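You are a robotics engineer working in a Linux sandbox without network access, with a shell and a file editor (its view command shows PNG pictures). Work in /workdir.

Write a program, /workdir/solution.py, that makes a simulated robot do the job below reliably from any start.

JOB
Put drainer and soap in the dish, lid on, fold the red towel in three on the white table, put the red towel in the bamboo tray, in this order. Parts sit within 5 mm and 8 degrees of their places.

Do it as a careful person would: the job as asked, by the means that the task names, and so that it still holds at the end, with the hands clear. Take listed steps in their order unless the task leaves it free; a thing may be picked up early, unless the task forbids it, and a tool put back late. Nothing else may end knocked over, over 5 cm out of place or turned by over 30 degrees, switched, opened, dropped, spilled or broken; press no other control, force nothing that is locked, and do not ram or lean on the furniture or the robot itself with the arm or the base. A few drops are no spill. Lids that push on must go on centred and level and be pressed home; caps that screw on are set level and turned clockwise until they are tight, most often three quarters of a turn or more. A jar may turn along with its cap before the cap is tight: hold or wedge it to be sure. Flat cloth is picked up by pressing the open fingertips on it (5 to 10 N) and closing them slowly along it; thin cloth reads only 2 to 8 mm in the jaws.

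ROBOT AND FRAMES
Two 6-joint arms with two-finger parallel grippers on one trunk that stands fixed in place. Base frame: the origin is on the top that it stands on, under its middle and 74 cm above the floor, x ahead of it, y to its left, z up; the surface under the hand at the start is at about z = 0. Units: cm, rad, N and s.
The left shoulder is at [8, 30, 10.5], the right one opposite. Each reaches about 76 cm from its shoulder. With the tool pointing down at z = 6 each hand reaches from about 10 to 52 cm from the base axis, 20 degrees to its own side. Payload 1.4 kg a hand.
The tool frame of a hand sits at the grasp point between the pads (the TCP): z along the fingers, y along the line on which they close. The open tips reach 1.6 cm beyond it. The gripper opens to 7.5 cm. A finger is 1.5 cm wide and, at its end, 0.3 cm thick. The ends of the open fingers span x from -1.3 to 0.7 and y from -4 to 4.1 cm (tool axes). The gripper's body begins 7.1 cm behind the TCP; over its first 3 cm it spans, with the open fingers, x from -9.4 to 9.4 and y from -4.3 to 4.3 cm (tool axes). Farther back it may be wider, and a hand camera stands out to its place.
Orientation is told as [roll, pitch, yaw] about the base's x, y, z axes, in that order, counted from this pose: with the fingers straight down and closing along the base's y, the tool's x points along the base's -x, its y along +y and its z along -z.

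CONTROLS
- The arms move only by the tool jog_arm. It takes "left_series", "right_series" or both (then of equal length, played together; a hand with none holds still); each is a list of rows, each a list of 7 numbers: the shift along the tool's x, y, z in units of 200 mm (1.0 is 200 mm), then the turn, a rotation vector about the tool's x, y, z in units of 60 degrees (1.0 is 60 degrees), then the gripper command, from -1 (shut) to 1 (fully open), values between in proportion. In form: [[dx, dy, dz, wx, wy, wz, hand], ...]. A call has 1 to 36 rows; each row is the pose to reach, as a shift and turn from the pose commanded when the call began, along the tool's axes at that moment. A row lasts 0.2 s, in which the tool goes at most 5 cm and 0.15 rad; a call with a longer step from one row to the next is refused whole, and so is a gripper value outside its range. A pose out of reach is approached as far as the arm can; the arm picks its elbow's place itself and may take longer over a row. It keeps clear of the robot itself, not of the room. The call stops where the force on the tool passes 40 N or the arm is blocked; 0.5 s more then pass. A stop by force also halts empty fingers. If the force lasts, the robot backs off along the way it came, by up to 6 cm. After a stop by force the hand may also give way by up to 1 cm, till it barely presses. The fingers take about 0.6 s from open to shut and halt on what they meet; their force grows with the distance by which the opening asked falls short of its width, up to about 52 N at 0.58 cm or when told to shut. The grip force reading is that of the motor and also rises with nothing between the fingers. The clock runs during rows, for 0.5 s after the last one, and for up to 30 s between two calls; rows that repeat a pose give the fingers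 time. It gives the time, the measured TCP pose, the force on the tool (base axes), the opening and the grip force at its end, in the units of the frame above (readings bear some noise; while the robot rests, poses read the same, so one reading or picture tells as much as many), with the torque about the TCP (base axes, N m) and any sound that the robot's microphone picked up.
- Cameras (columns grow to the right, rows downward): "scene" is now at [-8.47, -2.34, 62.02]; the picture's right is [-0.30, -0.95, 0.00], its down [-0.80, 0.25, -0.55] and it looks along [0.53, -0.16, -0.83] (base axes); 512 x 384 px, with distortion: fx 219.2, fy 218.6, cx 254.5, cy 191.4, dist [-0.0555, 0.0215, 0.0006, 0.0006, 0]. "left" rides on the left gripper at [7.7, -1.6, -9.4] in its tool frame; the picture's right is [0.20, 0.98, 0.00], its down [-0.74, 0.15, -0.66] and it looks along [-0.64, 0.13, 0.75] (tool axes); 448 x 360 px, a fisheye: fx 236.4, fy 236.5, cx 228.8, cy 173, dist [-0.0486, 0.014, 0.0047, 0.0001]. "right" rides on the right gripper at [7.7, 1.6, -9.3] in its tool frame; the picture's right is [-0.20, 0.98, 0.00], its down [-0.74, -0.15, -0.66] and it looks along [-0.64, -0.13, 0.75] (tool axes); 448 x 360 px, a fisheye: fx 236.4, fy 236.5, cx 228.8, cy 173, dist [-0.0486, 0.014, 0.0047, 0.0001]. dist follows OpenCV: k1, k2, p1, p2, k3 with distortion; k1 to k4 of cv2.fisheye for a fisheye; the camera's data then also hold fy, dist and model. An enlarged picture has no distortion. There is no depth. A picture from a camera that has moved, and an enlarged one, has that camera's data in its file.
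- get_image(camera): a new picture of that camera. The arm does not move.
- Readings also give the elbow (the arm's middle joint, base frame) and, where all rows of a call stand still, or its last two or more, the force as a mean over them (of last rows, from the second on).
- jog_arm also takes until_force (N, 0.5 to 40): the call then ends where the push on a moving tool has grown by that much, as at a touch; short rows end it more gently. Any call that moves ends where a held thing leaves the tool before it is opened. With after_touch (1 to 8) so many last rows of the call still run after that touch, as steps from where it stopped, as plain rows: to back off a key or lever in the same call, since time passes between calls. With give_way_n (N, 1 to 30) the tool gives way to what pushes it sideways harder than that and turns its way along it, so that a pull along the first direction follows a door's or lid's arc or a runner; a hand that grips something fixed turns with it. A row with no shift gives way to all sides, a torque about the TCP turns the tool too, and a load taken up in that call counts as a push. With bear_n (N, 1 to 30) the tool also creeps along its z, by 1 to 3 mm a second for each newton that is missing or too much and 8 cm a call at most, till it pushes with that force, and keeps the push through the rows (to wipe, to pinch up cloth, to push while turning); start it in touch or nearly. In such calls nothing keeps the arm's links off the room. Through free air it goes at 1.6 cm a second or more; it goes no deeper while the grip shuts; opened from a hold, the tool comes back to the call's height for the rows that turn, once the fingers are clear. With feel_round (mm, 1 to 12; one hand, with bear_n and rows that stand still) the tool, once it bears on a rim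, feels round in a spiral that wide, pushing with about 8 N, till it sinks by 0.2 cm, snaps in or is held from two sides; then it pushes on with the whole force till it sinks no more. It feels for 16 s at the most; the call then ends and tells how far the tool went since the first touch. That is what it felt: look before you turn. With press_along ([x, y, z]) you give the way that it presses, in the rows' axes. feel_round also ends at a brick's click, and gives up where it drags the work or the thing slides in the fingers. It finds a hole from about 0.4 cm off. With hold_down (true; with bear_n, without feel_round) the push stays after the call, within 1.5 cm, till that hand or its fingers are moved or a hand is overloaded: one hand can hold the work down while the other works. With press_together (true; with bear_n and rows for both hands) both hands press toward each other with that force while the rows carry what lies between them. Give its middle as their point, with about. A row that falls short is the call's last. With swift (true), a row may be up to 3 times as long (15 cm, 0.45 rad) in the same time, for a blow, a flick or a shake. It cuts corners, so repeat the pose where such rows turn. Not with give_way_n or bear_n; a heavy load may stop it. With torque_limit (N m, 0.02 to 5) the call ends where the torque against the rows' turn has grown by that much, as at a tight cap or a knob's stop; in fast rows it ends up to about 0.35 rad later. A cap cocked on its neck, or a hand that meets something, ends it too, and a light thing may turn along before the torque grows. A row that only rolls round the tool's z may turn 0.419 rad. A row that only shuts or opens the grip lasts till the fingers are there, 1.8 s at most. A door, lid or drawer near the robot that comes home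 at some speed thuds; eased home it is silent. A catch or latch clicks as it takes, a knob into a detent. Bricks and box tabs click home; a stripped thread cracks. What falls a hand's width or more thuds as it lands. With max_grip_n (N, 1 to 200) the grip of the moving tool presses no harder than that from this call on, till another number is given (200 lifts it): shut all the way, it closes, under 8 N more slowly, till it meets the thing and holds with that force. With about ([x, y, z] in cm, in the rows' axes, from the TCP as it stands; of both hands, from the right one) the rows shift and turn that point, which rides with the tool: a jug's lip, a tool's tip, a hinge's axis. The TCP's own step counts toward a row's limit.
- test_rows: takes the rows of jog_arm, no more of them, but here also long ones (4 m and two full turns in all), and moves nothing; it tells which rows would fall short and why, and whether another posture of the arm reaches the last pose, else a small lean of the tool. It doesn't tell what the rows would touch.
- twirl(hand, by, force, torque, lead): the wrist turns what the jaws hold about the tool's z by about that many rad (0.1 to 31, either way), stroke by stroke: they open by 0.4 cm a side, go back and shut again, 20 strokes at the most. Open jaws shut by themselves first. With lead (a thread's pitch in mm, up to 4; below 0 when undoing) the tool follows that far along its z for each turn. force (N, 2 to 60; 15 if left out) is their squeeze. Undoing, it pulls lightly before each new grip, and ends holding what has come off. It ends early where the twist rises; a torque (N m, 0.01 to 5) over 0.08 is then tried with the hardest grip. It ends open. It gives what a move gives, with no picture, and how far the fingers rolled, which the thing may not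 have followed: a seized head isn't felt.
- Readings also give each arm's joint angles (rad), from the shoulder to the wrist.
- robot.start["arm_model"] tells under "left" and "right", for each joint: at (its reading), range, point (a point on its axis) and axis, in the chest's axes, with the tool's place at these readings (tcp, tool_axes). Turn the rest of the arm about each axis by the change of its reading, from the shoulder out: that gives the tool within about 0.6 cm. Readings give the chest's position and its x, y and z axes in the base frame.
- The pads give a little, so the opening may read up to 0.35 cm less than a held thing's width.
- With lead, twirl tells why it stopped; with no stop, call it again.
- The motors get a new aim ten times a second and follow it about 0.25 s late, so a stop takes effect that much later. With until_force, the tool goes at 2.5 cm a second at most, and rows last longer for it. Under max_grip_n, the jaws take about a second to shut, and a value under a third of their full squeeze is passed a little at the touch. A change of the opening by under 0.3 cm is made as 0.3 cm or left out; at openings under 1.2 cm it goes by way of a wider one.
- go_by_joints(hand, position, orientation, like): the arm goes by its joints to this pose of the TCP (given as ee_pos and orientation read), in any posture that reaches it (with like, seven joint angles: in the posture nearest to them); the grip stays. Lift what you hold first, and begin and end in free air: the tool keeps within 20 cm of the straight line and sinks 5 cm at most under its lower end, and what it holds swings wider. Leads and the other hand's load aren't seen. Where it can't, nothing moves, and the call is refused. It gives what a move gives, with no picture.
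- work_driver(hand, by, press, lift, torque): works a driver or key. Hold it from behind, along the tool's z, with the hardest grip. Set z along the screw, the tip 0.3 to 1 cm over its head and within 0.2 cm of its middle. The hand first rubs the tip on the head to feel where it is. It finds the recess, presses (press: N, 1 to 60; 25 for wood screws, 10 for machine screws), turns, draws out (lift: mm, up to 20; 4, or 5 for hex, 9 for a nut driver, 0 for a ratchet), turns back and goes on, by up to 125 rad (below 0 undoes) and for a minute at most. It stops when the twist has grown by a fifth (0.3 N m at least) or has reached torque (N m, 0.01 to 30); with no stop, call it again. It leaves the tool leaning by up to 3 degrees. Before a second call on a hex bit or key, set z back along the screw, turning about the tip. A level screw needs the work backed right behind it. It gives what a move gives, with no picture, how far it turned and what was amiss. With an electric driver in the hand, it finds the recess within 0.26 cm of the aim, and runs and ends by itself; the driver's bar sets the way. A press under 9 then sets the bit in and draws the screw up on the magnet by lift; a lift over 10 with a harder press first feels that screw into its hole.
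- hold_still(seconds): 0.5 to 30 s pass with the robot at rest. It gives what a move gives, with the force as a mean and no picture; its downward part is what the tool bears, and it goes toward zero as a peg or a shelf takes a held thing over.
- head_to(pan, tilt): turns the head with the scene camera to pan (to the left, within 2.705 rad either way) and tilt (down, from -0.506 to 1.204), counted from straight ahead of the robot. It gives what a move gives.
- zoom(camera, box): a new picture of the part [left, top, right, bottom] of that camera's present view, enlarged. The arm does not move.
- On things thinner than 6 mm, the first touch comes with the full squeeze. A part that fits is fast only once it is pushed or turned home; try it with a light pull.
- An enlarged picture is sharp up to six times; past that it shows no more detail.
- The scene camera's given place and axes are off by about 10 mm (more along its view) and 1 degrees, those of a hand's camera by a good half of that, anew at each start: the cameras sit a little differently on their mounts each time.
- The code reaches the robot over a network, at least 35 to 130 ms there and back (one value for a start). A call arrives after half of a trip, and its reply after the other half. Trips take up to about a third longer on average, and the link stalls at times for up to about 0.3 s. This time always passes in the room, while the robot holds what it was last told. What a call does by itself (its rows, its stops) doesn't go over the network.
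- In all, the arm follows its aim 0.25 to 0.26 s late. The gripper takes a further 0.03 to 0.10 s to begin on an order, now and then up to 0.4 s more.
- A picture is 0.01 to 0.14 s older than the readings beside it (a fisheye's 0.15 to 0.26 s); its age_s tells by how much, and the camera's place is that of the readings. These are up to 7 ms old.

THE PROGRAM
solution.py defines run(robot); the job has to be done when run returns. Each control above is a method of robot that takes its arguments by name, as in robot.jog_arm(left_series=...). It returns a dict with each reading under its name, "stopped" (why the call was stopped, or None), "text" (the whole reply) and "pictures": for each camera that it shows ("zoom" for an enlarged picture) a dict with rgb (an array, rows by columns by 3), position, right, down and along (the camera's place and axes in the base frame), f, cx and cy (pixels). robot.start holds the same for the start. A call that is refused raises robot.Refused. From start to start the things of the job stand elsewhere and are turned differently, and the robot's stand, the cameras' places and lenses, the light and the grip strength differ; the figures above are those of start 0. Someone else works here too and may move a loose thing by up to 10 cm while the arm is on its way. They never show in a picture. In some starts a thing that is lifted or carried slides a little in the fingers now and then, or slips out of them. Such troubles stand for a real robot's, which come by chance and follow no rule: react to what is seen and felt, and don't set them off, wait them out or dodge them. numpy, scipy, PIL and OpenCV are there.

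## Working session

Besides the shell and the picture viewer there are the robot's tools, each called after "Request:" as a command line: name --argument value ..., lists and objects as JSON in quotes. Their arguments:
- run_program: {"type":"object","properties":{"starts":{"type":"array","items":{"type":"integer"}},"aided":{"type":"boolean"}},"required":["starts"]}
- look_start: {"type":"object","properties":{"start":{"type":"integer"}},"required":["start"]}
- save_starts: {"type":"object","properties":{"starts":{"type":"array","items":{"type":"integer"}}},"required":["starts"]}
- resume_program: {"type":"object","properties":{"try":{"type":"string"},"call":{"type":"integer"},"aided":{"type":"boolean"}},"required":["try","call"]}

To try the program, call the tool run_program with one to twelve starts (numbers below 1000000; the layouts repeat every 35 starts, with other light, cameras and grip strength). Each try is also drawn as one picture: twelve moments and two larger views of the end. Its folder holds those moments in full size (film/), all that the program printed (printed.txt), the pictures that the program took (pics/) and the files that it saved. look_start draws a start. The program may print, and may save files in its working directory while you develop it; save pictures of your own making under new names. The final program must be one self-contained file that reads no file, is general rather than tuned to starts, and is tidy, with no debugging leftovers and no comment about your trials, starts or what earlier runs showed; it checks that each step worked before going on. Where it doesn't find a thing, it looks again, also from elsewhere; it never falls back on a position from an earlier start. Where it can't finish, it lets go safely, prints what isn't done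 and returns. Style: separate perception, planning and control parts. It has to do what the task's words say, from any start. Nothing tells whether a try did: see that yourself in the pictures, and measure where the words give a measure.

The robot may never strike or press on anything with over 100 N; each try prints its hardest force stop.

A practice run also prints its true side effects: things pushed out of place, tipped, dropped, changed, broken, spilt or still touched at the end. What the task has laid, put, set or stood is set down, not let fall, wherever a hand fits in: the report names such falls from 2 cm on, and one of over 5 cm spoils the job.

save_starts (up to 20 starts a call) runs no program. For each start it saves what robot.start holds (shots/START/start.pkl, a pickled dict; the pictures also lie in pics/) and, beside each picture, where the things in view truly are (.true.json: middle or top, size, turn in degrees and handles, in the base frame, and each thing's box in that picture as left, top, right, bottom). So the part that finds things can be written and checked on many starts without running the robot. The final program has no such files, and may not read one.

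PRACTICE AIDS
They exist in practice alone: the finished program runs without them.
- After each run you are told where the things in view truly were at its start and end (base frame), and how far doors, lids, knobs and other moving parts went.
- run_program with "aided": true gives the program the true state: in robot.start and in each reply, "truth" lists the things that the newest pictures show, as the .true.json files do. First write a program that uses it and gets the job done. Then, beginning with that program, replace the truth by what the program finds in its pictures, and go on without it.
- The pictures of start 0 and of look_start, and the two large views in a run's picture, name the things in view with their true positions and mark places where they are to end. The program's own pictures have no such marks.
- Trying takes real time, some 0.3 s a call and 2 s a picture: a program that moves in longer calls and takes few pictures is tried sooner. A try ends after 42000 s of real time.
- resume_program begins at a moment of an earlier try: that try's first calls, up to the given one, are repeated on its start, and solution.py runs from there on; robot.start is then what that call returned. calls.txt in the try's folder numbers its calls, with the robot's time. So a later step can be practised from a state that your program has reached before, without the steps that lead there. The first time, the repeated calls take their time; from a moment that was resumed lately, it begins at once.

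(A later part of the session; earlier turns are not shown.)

```bash
cd /workdir; mkdir -p dev; cat > dev/sheet.py <<'E'
import pickle,sys,cv2,numpy as np
for k in range(0,36,9):
    ims=[]
    for s in range(k,k+9):
        im=pickle.load(open(f'shots/{s}/start.pkl','rb'))['pictures']['scene']['rgb'][:,:,::-1].copy()
        cv2.putText(im,str(s),(5,25),0,0.9,(0,255,255),2)
        ims.append(im)
    cv2.imwrite(f'dev/sheet{k//9}.png',np.vstack([np.hstack(ims[i:i+3]) for i in (0,3,6)]))
E
python3 dev/sheet.py
python3 - <<'E'
import json,pickle
for s in range(40):
    t={}
    for c in ('scene','left','right'):
        for x in json.load(open(f'/workdir/shots/{s}/pics/000_{c}.true.json'))['things']: t[x['name']]=x
    st=pickle.load(open(f'/workdir/shots/{s}/start.pkl','rb'))
    print('==',s,st['head pan, tilt'],st['left_ee_pos'],st['right_ee_pos'])
    for n,x in t.items():
        if 'inside' in n: continue
        print('   ',n,x.get('centre',x.get('top')),x.get('size'),x.get('yaw'),x.get('lies_open',''),x.get('own_corners',''),x.get('top_z',''))
E
```

```text
== 0 [-0.302, 0.986] [39.71, 29.42, 12.73] [39.41, -29.42, 12.65]
    teal soap dish [36.2, -34.8, 0.7] [12.4, 9.2, 1.3] 57.0   
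    slatted soap drainer [46.4, -19.6, 0.7] [8.4, 5.2, 1.3] 160.0   
    purple soap bar [35.4, -11.2, 1.0] [6.2, 4.0, 1.9] -110.0   
    teal china lid [18.6, -16.9, 3.2] [11.4, 8.2, 6.3] -149.0   
    red towel [43.0, 4.0, 1.8] None None 0.33 [[56.0, 10.4, 0.3], [40.1, 10.7, 0.3], [22.4, 2.6, 0.5], [48.8, -9.4, 0.3]] 5.8
    white table [31.8, 7.7, 0.0] [138.0, 70.0] 76.0   
    bamboo tray [47.2, 46.7, 1.4] [25.0, 37.0, 2.8] 97.0   
== 1 [0.005, 1.196] [39.83, 29.41, 11.48] [39.89, -29.45, 11.96]
    teal soap dish [29.5, -15.7, 0.7] [12.4, 9.2, 1.3] 160.0   
    slatted soap drainer [28.7, 4.7, 0.7] [8.4, 5.2, 1.3] 119.0   
    purple soap bar [47.3, -7.7, 1.0] [6.2, 4.0, 1.9] 30.0   
    teal china lid [14.7, 13.3, 3.2] [11.4, 8.2, 6.3] -87.0   
    red towel [52.7, 8.2, 2.0] None None 0.29 [[66.3, 2.8, 0.7], [55.3, 14.6, 0.3], [37.9, 21.7, 1.7], [48.6, -3.7, 0.3]] 5.8
    white table [45.7, 22.0, 0.0] [138.0, 70.0] 32.0   
    bamboo tray [78.5, 42.1, 1.4] [25.0, 37.0, 2.8] 44.0   
== 2 [-0.204, 1.201] [39.14, 29.47, 11.8] [39.69, -29.45, 12.19]
    teal soap dish [20.4, -21.2, 0.7] [12.4, 9.2, 1.3] -87.0   
    slatted soap drainer [21.9, 5.6, 0.7] [8.4, 5.2, 1.3] 129.0   
    purple soap bar [42.7, -1.4, 1.0] [6.2, 4.0, 1.9] -75.0   
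    teal china lid [10.0, -7.6, 3.2] [11.4, 8.2, 6.3] -128.0   
    red towel [35.0, 20.1, 2.0] None None 0.29 [[46.5, 28.5, 2.3], [32.3, 26.8, 0.3], [16.9, 23.0, 4.4], [39.8, 7.5, 0.3]] 6.0
    white table [27.0, 24.4, 0.0] [138.0, 70.0] 56.0   
    bamboo tray [55.7, 54.8, 1.4] [25.0, 37.0, 2.8] 52.0   
== 3 [-0.307, 1.096] [39.22, 29.46, 11.75] [39.86, -29.48, 12.06]
    teal soap dish [30.4, -19.6, 0.7] [12.4, 9.2, 1.3] 174.0   
    slatted soap drainer [43.7, -16.0, 0.7] [8.4, 5.2, 1.3] 56.0   
    purple soap bar [50.6, -0.8, 1.0] [6.2, 4.0, 1.9] -154.0   
    teal china lid [48.5, -35.7, 3.2] [11.4, 8.2, 6.3] 175.0   
    red towel [35.9, 7.8, 2.0] None None 0.29 [[48.0, 16.0, 0.9], [32.0, 13.4, 0.3], [16.5, 4.5, 2.7], [43.4, -2.6, 0.3]] 5.9
    white table [24.8, 5.7, 0.0] [138.0, 70.0] 89.0   
    bamboo tray [37.3, 33.7, 1.4] [25.0, 37.0, 2.8] 97.0   
== 4 [-0.117, 1.155] [39.76, 29.5, 11.55] [39.73, -29.49, 12.02]
    teal soap dish [34.1, -27.7, 0.7] [12.4, 9.2, 1.3] 71.0   
    slatted soap drainer [32.9, -40.6, 0.7] [8.4, 5.2, 1.3] -3.0   
    purple soap bar [48.1, -9.6, 1.0] [6.2, 4.0, 1.9] 65.0   
    teal china lid [17.7, -12.4, 3.2] [11.4, 8.2, 6.3] -131.0   
    red towel [34.2, 5.8, 2.0] None None 0.27 [[47.5, 10.2, 0.8], [32.1, 12.5, 0.3], [25.8, 12.1, 3.2], [38.1, -6.6, 0.3]] 5.8
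    white table [26.8, 7.5, 0.0] [138.0, 70.0] 76.0   
    bamboo tray [36.1, 45.9, 1.4] [25.0, 37.0, 2.8] 88.0   
== 5 [-0.208, 1.052] [39.82, 29.5, 11.55] [39.76, -29.43, 12.04]
    teal soap dish [21.1, -16.4, 0.7] [12.4, 9.2, 1.3] 158.0   
    slatted soap drainer [41.8, -44.5, 0.7] [8.4, 5.2, 1.3] -177.0   
    purple soap bar [36.4, -21.0, 1.0] [6.2, 4.0, 1.9] -88.0   
    teal china lid [50.3, -22.2, 3.2] [11.4, 8.2, 6.3] 103.0   
    red towel [35.7, 5.6, 2.0] None None 0.26 [[49.5, 8.9, 0.4], [34.1, 12.3, 0.3], [28.0, 11.3, 3.3], [37.4, -7.2, 0.3]] 6.0
    white table [30.7, 6.9, 0.0] [138.0, 70.0] 77.0   
    bamboo tray [40.4, 37.5, 1.4] [25.0, 37.0, 2.8] 59.0   
== 6 [-0.241, 1.201] [39.78, 29.39, 11.65] [39.81, -29.48, 12.06]
    teal soap dish [23.3, -24.7, 0.7] [12.4, 9.2, 1.3] 15.0   
    slatted soap drainer [37.9, -11.5, 0.7] [8.4, 5.2, 1.3] -37.0   
    purple soap bar [50.6, 2.7, 1.0] [6.2, 4.0, 1.9] 177.0   
    teal china lid [19.2, -0.2, 3.2] [11.4, 8.2, 6.3] 144.0   
    red towel [32.6, 15.6, 1.9] None None 0.31 [[47.0, 16.3, 0.9], [33.4, 22.8, 0.3], [13.4, 22.6, 0.3], [31.3, 3.1, 0.3]] 5.9
    white table [25.2, 21.0, 0.0] [138.0, 70.0] 59.0   
    bamboo tray [43.1, 44.3, 1.4] [25.0, 37.0, 2.8] 58.0   
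== 7 [-0.36, 1.002] [39.74, 29.38, 11.52] [39.74, -29.46, 12.02]
    teal soap dish [39.5, -22.0, 0.7] [12.4, 9.2, 1.3] 25.0   
    slatted soap drainer [41.2, -43.0, 0.7] [8.4, 5.2, 1.3] 160.0   
    purple soap bar [53.1, -18.9, 1.0] [6.2, 4.0, 1.9] 2.0   
    teal china lid [21.5, -33.6, 3.2] [11.4, 8.2, 6.3] -57.0   
    red towel [34.9, -0.7, 2.0] None None 0.26 [[47.7, 5.5, 1.0], [32.0, 5.6, 0.3], [24.2, 4.8, 2.4], [38.8, -12.7, 0.3]] 5.8
    white table [30.5, -0.2, 0.0] [138.0, 70.0] 87.0   
    bamboo tray [38.9, 30.7, 1.4] [25.0, 37.0, 2.8] 80.0   
== 8 [-0.18, 1.079] [39.66, 29.44, 11.37] [39.87, -29.48, 11.92]
    teal soap dish [40.0, -35.6, 0.7] [12.4, 9.2, 1.3] -63.0   
    slatted soap drainer [49.4, -17.3, 0.7] [8.4, 5.2, 1.3] -95.0   
    purple soap bar [54.0, 3.2, 1.0] [6.2, 4.0, 1.9] 107.0   
    teal china lid [19.5, -17.6, 3.2] [11.4, 8.2, 6.3] 128.0   
    red towel [39.3, -0.1, 1.9] None None 0.33 [[50.4, 9.5, 0.9], [34.7, 5.7, 0.3], [20.3, -6.9, 0.3], [48.5, -10.8, 0.3]] 6.1
    white table [29.0, 10.5, 0.0] [138.0, 70.0] 88.0   
    bamboo tray [37.2, 37.8, 1.4] [25.0, 37.0, 2.8] 90.0   
== 9 [-0.178, 0.92] [39.63, 29.42, 11.2] [39.87, -29.39, 11.9]
    teal soap dish [41.8, -15.7, 0.7] [12.4, 9.2, 1.3] 109.0   
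    slatted soap drainer [50.6, -37.3, 0.7] [8.4, 5.2, 1.3] 159.0   
    purple soap bar [55.2, -19.0, 1.0] [6.2, 4.0, 1.9] 115.0   
    teal china lid [25.2, -30.7, 3.2] [11.4, 8.2, 6.3] -128.0   
    red towel [34.5, 7.0, 2.0] None None 0.28 [[43.5, 17.7, 0.3], [29.3, 11.6, 0.3], [24.9, 7.8, 3.2], [45.0, -2.6, 0.3]] 6.0
    white table [28.2, 8.1, 0.0] [138.0, 70.0] 92.0   
    bamboo tray [34.6, 44.5, 1.4] [25.0, 37.0, 2.8] 87.0   
== 10 [-0.106, 0.869] [39.71, 29.47, 11.51] [39.8, -29.43, 12.04]
    teal soap dish [48.6, -33.4, 0.7] [12.4, 9.2, 1.3] -10.0   
    slatted soap drainer [56.7, -14.0, 0.7] [8.4, 5.2, 1.3] 60.0   
    purple soap bar [52.5, 6.5, 1.0] [6.2, 4.0, 1.9] -20.0   
    teal china lid [25.7, -23.4, 3.2] [11.4, 8.2, 6.3] -7.0   
    red towel [33.5, 8.6, 1.9] None None 0.28 [[41.0, 21.0, 0.5], [27.5, 12.1, 0.3], [16.9, -1.7, 2.8], [44.5, 2.0, 0.3]] 5.6
    white table [25.1, 8.1, 0.0] [138.0, 70.0] 100.0   
    bamboo tray [31.0, 43.9, 1.4] [25.0, 37.0, 2.8] 109.0   
    succulent [8.0, -56.8, 5.3] [8.4, 8.4, 10.5] 100.0   
== 11 [-0.134, 0.826] [39.86, 29.47, 11.58] [19.81, -62.71, 11.79]
    teal soap dish [34.6, -25.5, 0.7] [12.4, 9.2, 1.3] 72.0   
    slatted soap drainer [49.2, -49.5, 0.7] [8.4, 5.2, 1.3] -12.0   
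    purple soap bar [45.3, -29.5, 1.0] [6.2, 4.0, 1.9] -122.0   
    teal china lid [28.7, -46.7, 3.2] [11.4, 8.2, 6.3] 32.0   
    red towel [35.5, -2.6, 2.0] None None 0.28 [[44.3, 8.5, 0.7], [30.2, 1.8, 0.3], [24.2, -3.8, 3.5], [45.8, -10.3, 0.3]] 6.0
    white table [29.1, -3.2, 0.0] [138.0, 70.0] 84.0   
    bamboo tray [37.8, 25.1, 1.4] [25.0, 37.0, 2.8] 81.0   
    succulent [-5.5, -60.7, 5.3] [8.4, 8.4, 10.5] 84.0   
== 12 [-0.199, 1.119] [39.79, 29.49, 11.56] [39.82, -29.51, 12.02]
    teal soap dish [31.3, -19.4, 0.7] [12.4, 9.2, 1.3] 164.0   
    slatted soap drainer [41.5, -44.3, 0.7] [8.4, 5.2, 1.3] -56.0   
    purple soap bar [49.3, -25.2, 1.0] [6.2, 4.0, 1.9] 137.0   
    teal china lid [27.2, -34.6, 3.2] [11.4, 8.2, 6.3] 0.0   
    red towel [31.6, 5.6, 2.0] None None 0.3 [[43.5, 12.9, 0.3], [28.8, 12.0, 0.4], [11.4, 3.5, 0.8], [36.9, -6.1, 0.3]] 6.0
    white table [25.0, 4.0, 0.0] [138.0, 70.0] 78.0   
    bamboo tray [41.5, 42.9, 1.4] [25.0, 37.0, 2.8] 66.0   
== 13 [-0.175, 1.201] [39.61, 29.47, 12.25] [39.54, -29.58, 12.74]
    teal soap dish [40.8, -10.2, 0.7] [12.4, 9.2, 1.3] 46.0   
    slatted soap drainer [23.8, -20.0, 0.7] [8.4, 5.2, 1.3] -139.0   
    purple soap bar [31.1, -2.5, 1.0] [6.2, 4.0, 1.9] 8.0   
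    teal china lid [24.4, 5.7, 3.2] [11.4, 8.2, 6.3] -136.0   
    red towel [41.0, 24.7, 2.0] None None 0.31 [[53.4, 22.7, 1.7], [41.3, 29.7, 0.3], [22.2, 31.5, 0.3], [39.2, 12.3, 0.5]] 6.1
    white table [33.5, 28.7, 0.0] [138.0, 70.0] 54.0   
    bamboo tray [53.1, 50.0, 1.4] [25.0, 37.0, 2.8] 34.0   
== 14 [0.117, 1.187] [39.78, 29.48, 10.4] [39.78, -29.49, 12.03]
    teal soap dish [30.6, -2.9, 0.7] [12.4, 9.2, 1.3] -41.0   
    slatted soap drainer [23.9, -24.2, 0.7] [8.4, 5.2, 1.3] -176.0   
    purple soap bar [37.5, -14.3, 1.0] [6.2, 4.0, 1.9] 139.0   
    teal china lid [10.6, 6.8, 3.2] [11.4, 8.2, 6.3] -64.0   
    red towel [49.3, 19.3, 2.0] None None 0.27 [[61.2, 23.9, 0.3], [48.6, 26.5, 0.3], [40.8, 25.8, 2.6], [51.7, 6.0, 0.3]] 6.3
    white table [41.8, 23.9, 0.0] [138.0, 70.0] 36.0   
    bamboo tray [66.5, 40.6, 1.4] [25.0, 37.0, 2.8] 29.0   
== 15 [-0.211, 1.201] [39.54, 29.49, 10.85] [39.96, -29.49, 12.61]
    teal soap dish [33.1, -3.9, 0.7] [12.4, 9.2, 1.3] 49.0   
    slatted soap drainer [33.8, -18.1, 0.7] [8.4, 5.2, 1.3] -114.0   
    purple soap bar [19.1, 7.4, 1.0] [6.2, 4.0, 1.9] 137.0   
    teal china lid [17.1, -12.9, 3.2] [11.4, 8.2, 6.3] -118.0   
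    red towel [41.1, 22.0, 2.0] None None 0.29 [[55.2, 18.4, 0.8], [43.4, 28.8, 0.3], [26.9, 34.8, 4.1], [38.3, 9.1, 0.3]] 5.9
    white table [36.2, 25.1, 0.0] [138.0, 70.0] 46.0   
    bamboo tray [62.5, 46.9, 1.4] [25.0, 37.0, 2.8] 65.0   
== 16 [0.197, 1.115] [39.85, 29.46, 11.5] [17.27, -53.57, 11.99]
    teal soap dish [52.3, -30.6, 0.7] [12.4, 9.2, 1.3] -28.0   
    slatted soap drainer [53.8, -47.9, 0.7] [8.4, 5.2, 1.3] 170.0   
    purple soap bar [37.4, -28.9, 1.0] [6.2, 4.0, 1.9] 54.0   
    teal china lid [19.3, -42.3, 3.2] [11.4, 8.2, 6.3] -130.0   
    red towel [39.3, -2.5, 1.9] None None 0.3 [[53.2, 2.3, 0.6], [37.6, 4.6, 0.4], [19.8, -0.4, 2.4], [43.8, -15.2, 0.3]] 5.8
    white table [30.2, -5.4, 0.0] [138.0, 70.0] 92.0   
    bamboo tray [39.8, 25.7, 1.4] [25.0, 37.0, 2.8] 77.0   
    succulent [4.3, -67.3, 5.3] [8.4, 8.4, 10.5] 92.0   
== 17 [-0.283, 0.939] [39.57, 29.51, 11.68] [39.61, -29.48, 12.22]
    teal soap dish [44.0, -26.3, 0.7] [12.4, 9.2, 1.3] 109.0   
    slatted soap drainer [39.0, -44.6, 0.7] [8.4, 5.2, 1.3] -94.0   
    purple soap bar [55.0, -30.2, 1.0] [6.2, 4.0, 1.9] -86.0   
    teal china lid [18.9, -24.1, 3.2] [11.4, 8.2, 6.3] 73.0   
    red towel [35.1, 3.8, 1.9] None None 0.27 [[47.3, 11.3, 0.3], [31.4, 10.0, 0.3], [24.4, 6.3, 3.0], [42.2, -7.6, 0.3]] 5.9
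    white table [31.4, 3.9, 0.0] [138.0, 70.0] 76.0   
    bamboo tray [48.7, 39.8, 1.4] [25.0, 37.0, 2.8] 66.0   
== 18 [-0.166, 1.201] [39.83, 29.49, 11.57] [39.75, -29.47, 12.05]
    teal soap dish [18.1, 5.5, 0.7] [12.4, 9.2, 1.3] -46.0   
    slatted soap drainer [27.9, -25.8, 0.7] [8.4, 5.2, 1.3] -3.0   
    purple soap bar [34.7, -7.1, 1.0] [6.2, 4.0, 1.9] 20.0   
    teal china lid [15.6, -14.8, 3.2] [11.4, 8.2, 6.3] 23.0   
    red towel [42.0, 17.7, 1.9] None None 0.29 [[54.4, 25.1, 0.5], [39.0, 24.3, 0.3], [31.1, 19.7, 2.8], [49.9, 6.6, 0.3]] 6.2
    white table [29.5, 22.6, 0.0] [138.0, 70.0] 56.0   
    bamboo tray [54.7, 51.1, 1.4] [25.0, 37.0, 2.8] 65.0   
== 19 [-0.021, 1.037] [39.24, 29.46, 11.84] [39.86, -29.46, 11.95]
    teal soap dish [51.2, -31.8, 0.7] [12.4, 9.2, 1.3] -11.0   
    slatted soap drainer [56.8, -16.9, 0.7] [8.4, 5.2, 1.3] -13.0   
    purple soap bar [47.9, -8.7, 1.0] [6.2, 4.0, 1.9] 28.0   
    teal china lid [23.1, -9.0, 3.2] [11.4, 8.2, 6.3] 31.0   
    red towel [32.6, 6.8, 2.0] None None 0.27 [[42.2, 16.8, 0.3], [27.6, 11.5, 0.3], [21.4, 7.6, 3.1], [41.1, -3.2, 0.3]] 5.8
    white table [29.0, 11.7, 0.0] [138.0, 70.0] 92.0   
    bamboo tray [29.4, 52.0, 1.4] [25.0, 37.0, 2.8] 85.0   
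    succulent [3.3, -50.3, 5.3] [8.4, 8.4, 10.5] 92.0   
== 20 [-0.354, 1.114] [39.17, 29.44, 11.68] [39.82, -29.43, 12.0]
    teal soap dish [32.2, -30.3, 0.7] [12.4, 9.2, 1.3] 65.0   
    slatted soap drainer [31.1, -15.0, 0.7] [8.4, 5.2, 1.3] 143.0   
    purple soap bar [48.9, -24.0, 1.0] [6.2, 4.0, 1.9] -141.0   
    teal china lid [14.5, -16.6, 3.2] [11.4, 8.2, 6.3] 128.0   
    red towel [40.0, 8.0, 2.0] None None 0.33 [[49.0, 19.9, 1.8], [35.3, 14.0, 0.3], [21.0, 0.7, 0.3], [49.7, -1.9, 0.5]] 5.8
    white table [25.4, 9.1, 0.0] [138.0, 70.0] 78.0   
    bamboo tray [45.1, 45.5, 1.4] [25.0, 37.0, 2.8] 69.0   
== 21 [0.258, 1.107] [39.68, 29.45, 11.54] [39.82, -29.41, 12.04]
    teal soap dish [19.3, -46.3, 0.7] [12.4, 9.2, 1.3] 12.0   
    slatted soap drainer [49.5, -34.2, 0.7] [8.4, 5.2, 1.3] 48.0   
    purple soap bar [45.0, -21.5, 1.0] [6.2, 4.0, 1.9] 3.0   
    teal china lid [25.6, -28.6, 3.2] [11.4, 8.2, 6.3] 146.0   
    red towel [37.4, -4.5, 2.0] None None 0.27 [[43.8, 8.5, 0.8], [31.1, -1.1, 0.3], [27.8, -8.1, 3.0], [49.1, -10.4, 0.3]] 5.9
    white table [26.8, -3.4, 0.0] [138.0, 70.0] 90.0   
    bamboo tray [39.8, 30.3, 1.4] [25.0, 37.0, 2.8] 105.0   
== 22 [-0.237, 1.115] [39.91, 29.39, 12.35] [39.62, -29.49, 12.31]
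    teal soap dish [40.7, -32.2, 0.7] [12.4, 9.2, 1.3] 68.0   
    slatted soap drainer [54.8, -23.7, 0.7] [8.4, 5.2, 1.3] -55.0   
    purple soap bar [40.3, -18.0, 1.0] [6.2, 4.0, 1.9] 157.0   
    teal china lid [19.0, -24.3, 3.2] [11.4, 8.2, 6.3] 99.0   
    red towel [36.9, 2.7, 1.9] None None 0.32 [[49.1, 10.4, 0.3], [33.4, 8.9, 0.4], [17.2, -0.2, 3.1], [43.8, -9.5, 0.3]] 6.1
    white table [31.4, 6.0, 0.0] [138.0, 70.0] 81.0   
    bamboo tray [47.0, 38.8, 1.4] [25.0, 37.0, 2.8] 67.0   
== 23 [-0.021, 0.949] [39.78, 29.44, 11.59] [18.95, -62.88, 11.72]
    teal soap dish [36.0, -46.4, 0.7] [12.4, 9.2, 1.3] -13.0   
    slatted soap drainer [46.2, -26.5, 0.7] [8.4, 5.2, 1.3] 51.0   
    purple soap bar [25.2, -23.8, 1.0] [6.2, 4.0, 1.9] 13.0   
    teal china lid [18.4, -41.6, 3.2] [11.4, 8.2, 6.3] 88.0   
    red towel [29.5, -4.9, 2.0] None None 0.29 [[42.0, 2.5, 0.9], [26.1, 1.1, 0.3], [10.3, -6.3, 2.5], [37.0, -16.3, 0.3]] 6.0
    white table [23.5, -1.0, 0.0] [138.0, 70.0] 84.0   
    bamboo tray [39.5, 37.2, 1.4] [25.0, 37.0, 2.8] 102.0   
    succulent [-10.9, -58.7, 5.3] [8.4, 8.4, 10.5] 84.0   
== 24 [0.04, 1.011] [39.38, 29.41, 12.15] [39.78, -29.35, 12.21]
    teal soap dish [39.0, -50.8, 0.7] [12.4, 9.2, 1.3] -43.0   
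    slatted soap drainer [19.6, -24.3, 0.7] [8.4, 5.2, 1.3] 81.0   
    purple soap bar [51.4, -26.9, 1.0] [6.2, 4.0, 1.9] 135.0   
    teal china lid [12.3, -48.5, 3.2] [11.4, 8.2, 6.3] 62.0   
    red towel [34.0, -12.0, 1.9] None None 0.32 [[45.4, -3.4, 0.3], [30.3, -5.8, 0.3], [14.8, -16.6, 3.2], [42.4, -23.3, 0.3]] 6.0
    white table [26.1, -8.2, 0.0] [138.0, 70.0] 77.0   
    bamboo tray [44.7, 19.2, 1.4] [25.0, 37.0, 2.8] 67.0   
    lint roller [9.1, 53.0, 2.6] [21.7, 5.1, 5.1] 81.0   
== 25 [-0.267, 0.923] [39.73, 29.41, 11.44] [39.95, -29.42, 11.97]
    teal soap dish [40.1, -33.0, 0.7] [12.4, 9.2, 1.3] -32.0   
    slatted soap drainer [50.9, -3.3, 0.7] [8.4, 5.2, 1.3] -68.0   
    purple soap bar [40.4, -15.5, 1.0] [6.2, 4.0, 1.9] -3.0   
    teal china lid [23.5, -23.4, 3.2] [11.4, 8.2, 6.3] -118.0   
    red towel [36.5, 8.3, 1.9] None None 0.28 [[47.4, 16.9, 0.3], [32.1, 13.7, 0.3], [26.8, 10.2, 3.6], [44.5, -2.5, 0.3]] 6.1
    white table [26.9, 9.5, 0.0] [138.0, 70.0] 84.0   
    bamboo tray [39.4, 36.4, 1.4] [25.0, 37.0, 2.8] 84.0   
== 26 [-0.162, 1.201] [39.62, 29.42, 11.53] [39.72, -29.5, 12.0]
    teal soap dish [26.8, 7.2, 0.7] [12.4, 9.2, 1.3] 145.0   
    slatted soap drainer [42.6, -14.2, 0.7] [8.4, 5.2, 1.3] -50.0   
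    purple soap bar [32.8, -5.0, 1.0] [6.2, 4.0, 1.9] -18.0   
    teal china lid [21.4, -15.1, 3.2] [11.4, 8.2, 6.3] 0.0   
    red towel [49.5, 18.4, 2.1] None None 0.25 [[63.7, 17.4, 0.6], [49.8, 25.3, 0.3], [42.3, 27.7, 3.6], [48.5, 5.8, 0.3]] 6.0
    white table [41.7, 24.4, 0.0] [138.0, 70.0] 47.0   
    bamboo tray [70.5, 52.0, 1.4] [25.0, 37.0, 2.8] 40.0   
== 27 [-0.408, 1.051] [39.93, 29.41, 11.48] [39.87, -29.49, 11.96]
    teal soap dish [37.1, -43.3, 0.7] [12.4, 9.2, 1.3] 68.0   
    slatted soap drainer [53.7, -29.5, 0.7] [8.4, 5.2, 1.3] -57.0   
    purple soap bar [50.9, -17.5, 1.0] [6.2, 4.0, 1.9] 160.0   
    teal china lid [25.6, -24.8, 3.2] [11.4, 8.2, 6.3] -76.0   
    red towel [37.8, 2.7, 2.0] None None 0.29 [[46.5, 9.6, 3.8], [36.9, 10.8, 0.3], [18.3, 3.7, 0.3], [38.0, -9.8, 0.3]] 5.5
    white table [27.3, 1.2, 0.0] [138.0, 70.0] 83.0   
    bamboo tray [41.6, 25.1, 1.4] [25.0, 37.0, 2.8] 67.0   
== 28 [-0.147, 1.213] [39.92, 29.46, 12.13] [39.76, -29.51, 12.58]
    teal soap dish [23.2, -22.3, 0.7] [12.4, 9.2, 1.3] 86.0   
    slatted soap drainer [33.8, -9.9, 0.7] [8.4, 5.2, 1.3] 153.0   
    purple soap bar [15.5, 3.0, 1.0] [6.2, 4.0, 1.9] -143.0   
    teal china lid [12.3, -8.9, 3.2] [11.4, 8.2, 6.3] 68.0   
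    red towel [38.9, 11.1, 2.0] None None 0.27 [[53.1, 12.9, 1.2], [38.3, 18.2, 0.3], [30.9, 18.2, 3.1], [39.3, -2.3, 0.3]] 5.9
    white table [26.3, 22.7, 0.0] [138.0, 70.0] 58.0   
    bamboo tray [47.0, 55.8, 1.4] [25.0, 37.0, 2.8] 71.0   
== 29 [-0.241, 1.033] [39.6, 29.5, 11.51] [39.8, -29.44, 12.01]
    teal soap dish [38.8, -20.3, 0.7] [12.4, 9.2, 1.3] 63.0   
    slatted soap drainer [46.5, -34.6, 0.7] [8.4, 5.2, 1.3] -176.0   
    purple soap bar [50.8, -11.5, 1.0] [6.2, 4.0, 1.9] 75.0   
    teal china lid [29.4, -39.2, 3.2] [11.4, 8.2, 6.3] -87.0   
    red towel [39.7, 3.2, 2.0] None None 0.27 [[52.5, 9.5, 0.9], [36.9, 9.7, 0.3], [29.9, 6.4, 3.1], [44.7, -8.2, 0.3]] 5.9
    white table [27.1, 3.9, 0.0] [138.0, 70.0] 80.0   
    bamboo tray [40.3, 41.5, 1.4] [25.0, 37.0, 2.8] 90.0   
== 30 [-0.12, 1.012] [39.25, 29.45, 11.65] [39.83, -29.43, 12.08]
    teal soap dish [33.6, -38.5, 0.7] [12.4, 9.2, 1.3] 44.0   
    slatted soap drainer [53.8, -10.3, 0.7] [8.4, 5.2, 1.3] -162.0   
    purple soap bar [36.0, -23.5, 1.0] [6.2, 4.0, 1.9] -100.0   
    teal china lid [17.7, -7.0, 3.2] [11.4, 8.2, 6.3] -51.0   
    red towel [33.1, 7.8, 2.0] None None 0.29 [[44.3, 17.0, 0.4], [28.8, 13.4, 0.3], [13.8, 2.6, 2.3], [41.9, -1.9, 0.3]] 6.0
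    white table [27.6, 9.5, 0.0] [138.0, 70.0] 84.0   
    bamboo tray [37.6, 50.0, 1.4] [25.0, 37.0, 2.8] 82.0   
== 31 [0.164, 1.18] [39.68, 29.44, 12.79] [39.73, -29.44, 12.3]
    teal soap dish [16.5, -13.5, 0.7] [12.4, 9.2, 1.3] -15.0   
    slatted soap drainer [36.0, 2.1, 0.7] [8.4, 5.2, 1.3] 9.0   
    purple soap bar [29.8, 14.1, 1.0] [6.2, 4.0, 1.9] 44.0   
    teal china lid [8.8, 12.9, 3.2] [11.4, 8.2, 6.3] -20.0   
    red towel [50.6, 12.9, 2.0] None None 0.3 [[61.6, 3.2, 1.1], [55.4, 18.3, 0.3], [41.9, 31.0, 0.9], [42.4, 2.5, 0.3]] 6.0
    white table [45.2, 27.8, 0.0] [138.0, 70.0] 34.0   
    bamboo tray [70.4, 37.1, 1.4] [25.0, 37.0, 2.8] 54.0   
== 32 [-0.222, 0.939] [39.84, 29.46, 11.68] [39.75, -29.46, 12.15]
    teal soap dish [35.9, -27.7, 0.7] [12.4, 9.2, 1.3] 5.0   
    slatted soap drainer [54.3, -23.5, 0.7] [8.4, 5.2, 1.3] -164.0   
    purple soap bar [35.5, -14.2, 1.0] [6.2, 4.0, 1.9] 21.0   
    teal china lid [21.1, -15.3, 3.2] [11.4, 8.2, 6.3] 82.0   
    red towel [36.9, 5.1, 2.0] None None 0.28 [[48.7, 13.6, 0.8], [32.7, 10.6, 0.3], [26.0, 6.1, 3.2], [45.4, -5.1, 0.3]] 5.9
    white table [28.6, 7.4, 0.0] [138.0, 70.0] 85.0   
    bamboo tray [37.4, 39.3, 1.4] [25.0, 37.0, 2.8] 86.0   
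== 33 [0.14, 1.04] [39.7, 29.45, 12.61] [39.78, -29.5, 12.42]
    teal soap dish [55.4, -7.5, 0.7] [12.4, 9.2, 1.3] -146.0   
    slatted soap drainer [49.3, 6.4, 0.7] [8.4, 5.2, 1.3] -156.0   
    purple soap bar [34.1, -0.1, 1.0] [6.2, 4.0, 1.9] 1.0   
    teal china lid [21.4, -14.1, 3.2] [11.4, 8.2, 6.3] 85.0   
    red towel [32.0, 22.3, 2.0] None None 0.26 [[42.1, 32.2, 0.3], [27.3, 27.1, 0.3], [22.2, 22.8, 3.0], [41.5, 12.7, 0.3]] 6.0
    white table [27.1, 20.7, 0.0] [138.0, 70.0] 101.0   
    succulent [11.2, -44.6, 5.3] [8.4, 8.4, 10.5] 101.0   
    bamboo tray [21.7, 58.9, 1.4] [25.0, 37.0, 2.8] 95.0   
== 34 [-0.276, 0.941] [39.78, 29.44, 11.5] [39.74, -29.45, 11.98]
    teal soap dish [35.0, -34.4, 0.7] [12.4, 9.2, 1.3] -171.0   
    slatted soap drainer [48.6, -37.9, 0.7] [8.4, 5.2, 1.3] 149.0   
    purple soap bar [53.7, -4.4, 1.0] [6.2, 4.0, 1.9] -70.0   
    teal china lid [32.9, -19.9, 3.2] [11.4, 8.2, 6.3] 169.0   
    red towel [34.2, 2.3, 2.0] None None 0.33 [[48.4, 7.0, 1.0], [31.9, 9.5, 0.3], [14.0, 2.5, 0.3], [39.5, -10.2, 0.5]] 6.6
    white table [27.7, 4.6, 0.0] [138.0, 70.0] 77.0   
    bamboo tray [42.2, 43.5, 1.4] [25.0, 37.0, 2.8] 71.0   
== 35 [-0.293, 1.119] [39.69, 29.43, 12.73] [39.4, -29.42, 12.65]
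    teal soap dish [36.2, -34.8, 0.7] [12.4, 9.2, 1.3] 57.0   
    slatted soap drainer [46.4, -19.6, 0.7] [8.4, 5.2, 1.3] 160.0   
    purple soap bar [35.4, -11.2, 1.0] [6.2, 4.0, 1.9] -110.0   
    teal china lid [18.6, -16.9, 3.2] [11.4, 8.2, 6.3] -149.0   
    red towel [43.0, 4.0, 1.8] None None 0.33 [[56.0, 10.4, 0.3], [40.1, 10.7, 0.3], [22.4, 2.6, 0.5], [48.8, -9.4, 0.3]] 5.8
    white table [31.8, 7.7, 0.0] [138.0, 70.0] 76.0   
    bamboo tray [47.2, 46.7, 1.4] [25.0, 37.0, 2.8] 97.0   
== 36 [0.061, 1.182] [39.79, 29.4, 11.5] [39.91, -29.43, 11.97]
    teal soap dish [29.5, -15.7, 0.7] [12.4, 9.2, 1.3] 160.0   
    slatted soap drainer [28.7, 4.7, 0.7] [8.4, 5.2, 1.3] 119.0   
    purple soap bar [47.3, -7.7, 1.0] [6.2, 4.0, 1.9] 30.0   
    teal china lid [14.7, 13.3, 3.2] [11.4, 8.2, 6.3] -87.0   
    red towel [52.7, 8.2, 2.0] None None 0.29 [[66.3, 2.8, 0.7], [55.3, 14.6, 0.3], [37.9, 21.7, 1.7], [48.6, -3.7, 0.3]] 5.8
    white table [45.7, 22.0, 0.0] [138.0, 70.0] 32.0   
    bamboo tray [78.5, 42.1, 1.4] [25.0, 37.0, 2.8] 44.0   
== 37 [-0.201, 1.201] [39.13, 29.46, 11.82] [39.7, -29.45, 12.17]
    teal soap dish [20.4, -21.2, 0.7] [12.4, 9.2, 1.3] -87.0   
    slatted soap drainer [21.9, 5.6, 0.7] [8.4, 5.2, 1.3] 129.0   
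    purple soap bar [42.7, -1.4, 1.0] [6.2, 4.0, 1.9] -75.0   
    teal china lid [10.0, -7.6, 3.2] [11.4, 8.2, 6.3] -128.0   
    red towel [35.0, 20.1, 2.0] None None 0.29 [[46.5, 28.5, 2.3], [32.3, 26.8, 0.3], [16.9, 23.0, 4.4], [39.8, 7.5, 0.3]] 6.0
    white table [27.0, 24.4, 0.0] [138.0, 70.0] 56.0   
    bamboo tray [55.7, 54.8, 1.4] [25.0, 37.0, 2.8] 52.0   
== 38 [-0.262, 0.96] [39.22, 29.45, 11.76] [39.85, -29.48, 12.05]
    teal soap dish [30.4, -19.6, 0.7] [12.4, 9.2, 1.3] 174.0   
    slatted soap drainer [43.7, -16.0, 0.7] [8.4, 5.2, 1.3] 56.0   
    purple soap bar [50.6, -0.8, 1.0] [6.2, 4.0, 1.9] -154.0   
    teal china lid [48.5, -35.7, 3.2] [11.4, 8.2, 6.3] 175.0   
    red towel [35.9, 7.8, 2.0] None None 0.29 [[48.0, 16.0, 0.9], [32.0, 13.4, 0.3], [16.5, 4.5, 2.7], [43.4, -2.6, 0.3]] 5.9
    white table [24.8, 5.7, 0.0] [138.0, 70.0] 89.0   
    bamboo tray [37.3, 33.7, 1.4] [25.0, 37.0, 2.8] 97.0   
== 39 [-0.197, 1.072] [39.76, 29.49, 11.52] [39.73, -29.51, 12.03]
    teal soap dish [34.1, -27.7, 0.7] [12.4, 9.2, 1.3] 71.0   
    slatted soap drainer [32.9, -40.6, 0.7] [8.4, 5.2, 1.3] -3.0   
    purple soap bar [48.1, -9.6, 1.0] [6.2, 4.0, 1.9] 65.0   
    teal china lid [17.7, -12.4, 3.2] [11.4, 8.2, 6.3] -131.0   
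    red towel [34.2, 5.8, 2.0] None None 0.27 [[47.5, 10.2, 0.8], [32.1, 12.5, 0.3], [25.8, 12.1, 3.2], [38.1, -6.6, 0.3]] 5.8
    white table [26.8, 7.5, 0.0] [138.0, 70.0] 76.0   
    bamboo tray [36.1, 45.9, 1.4] [25.0, 37.0, 2.8] 88.0   
```

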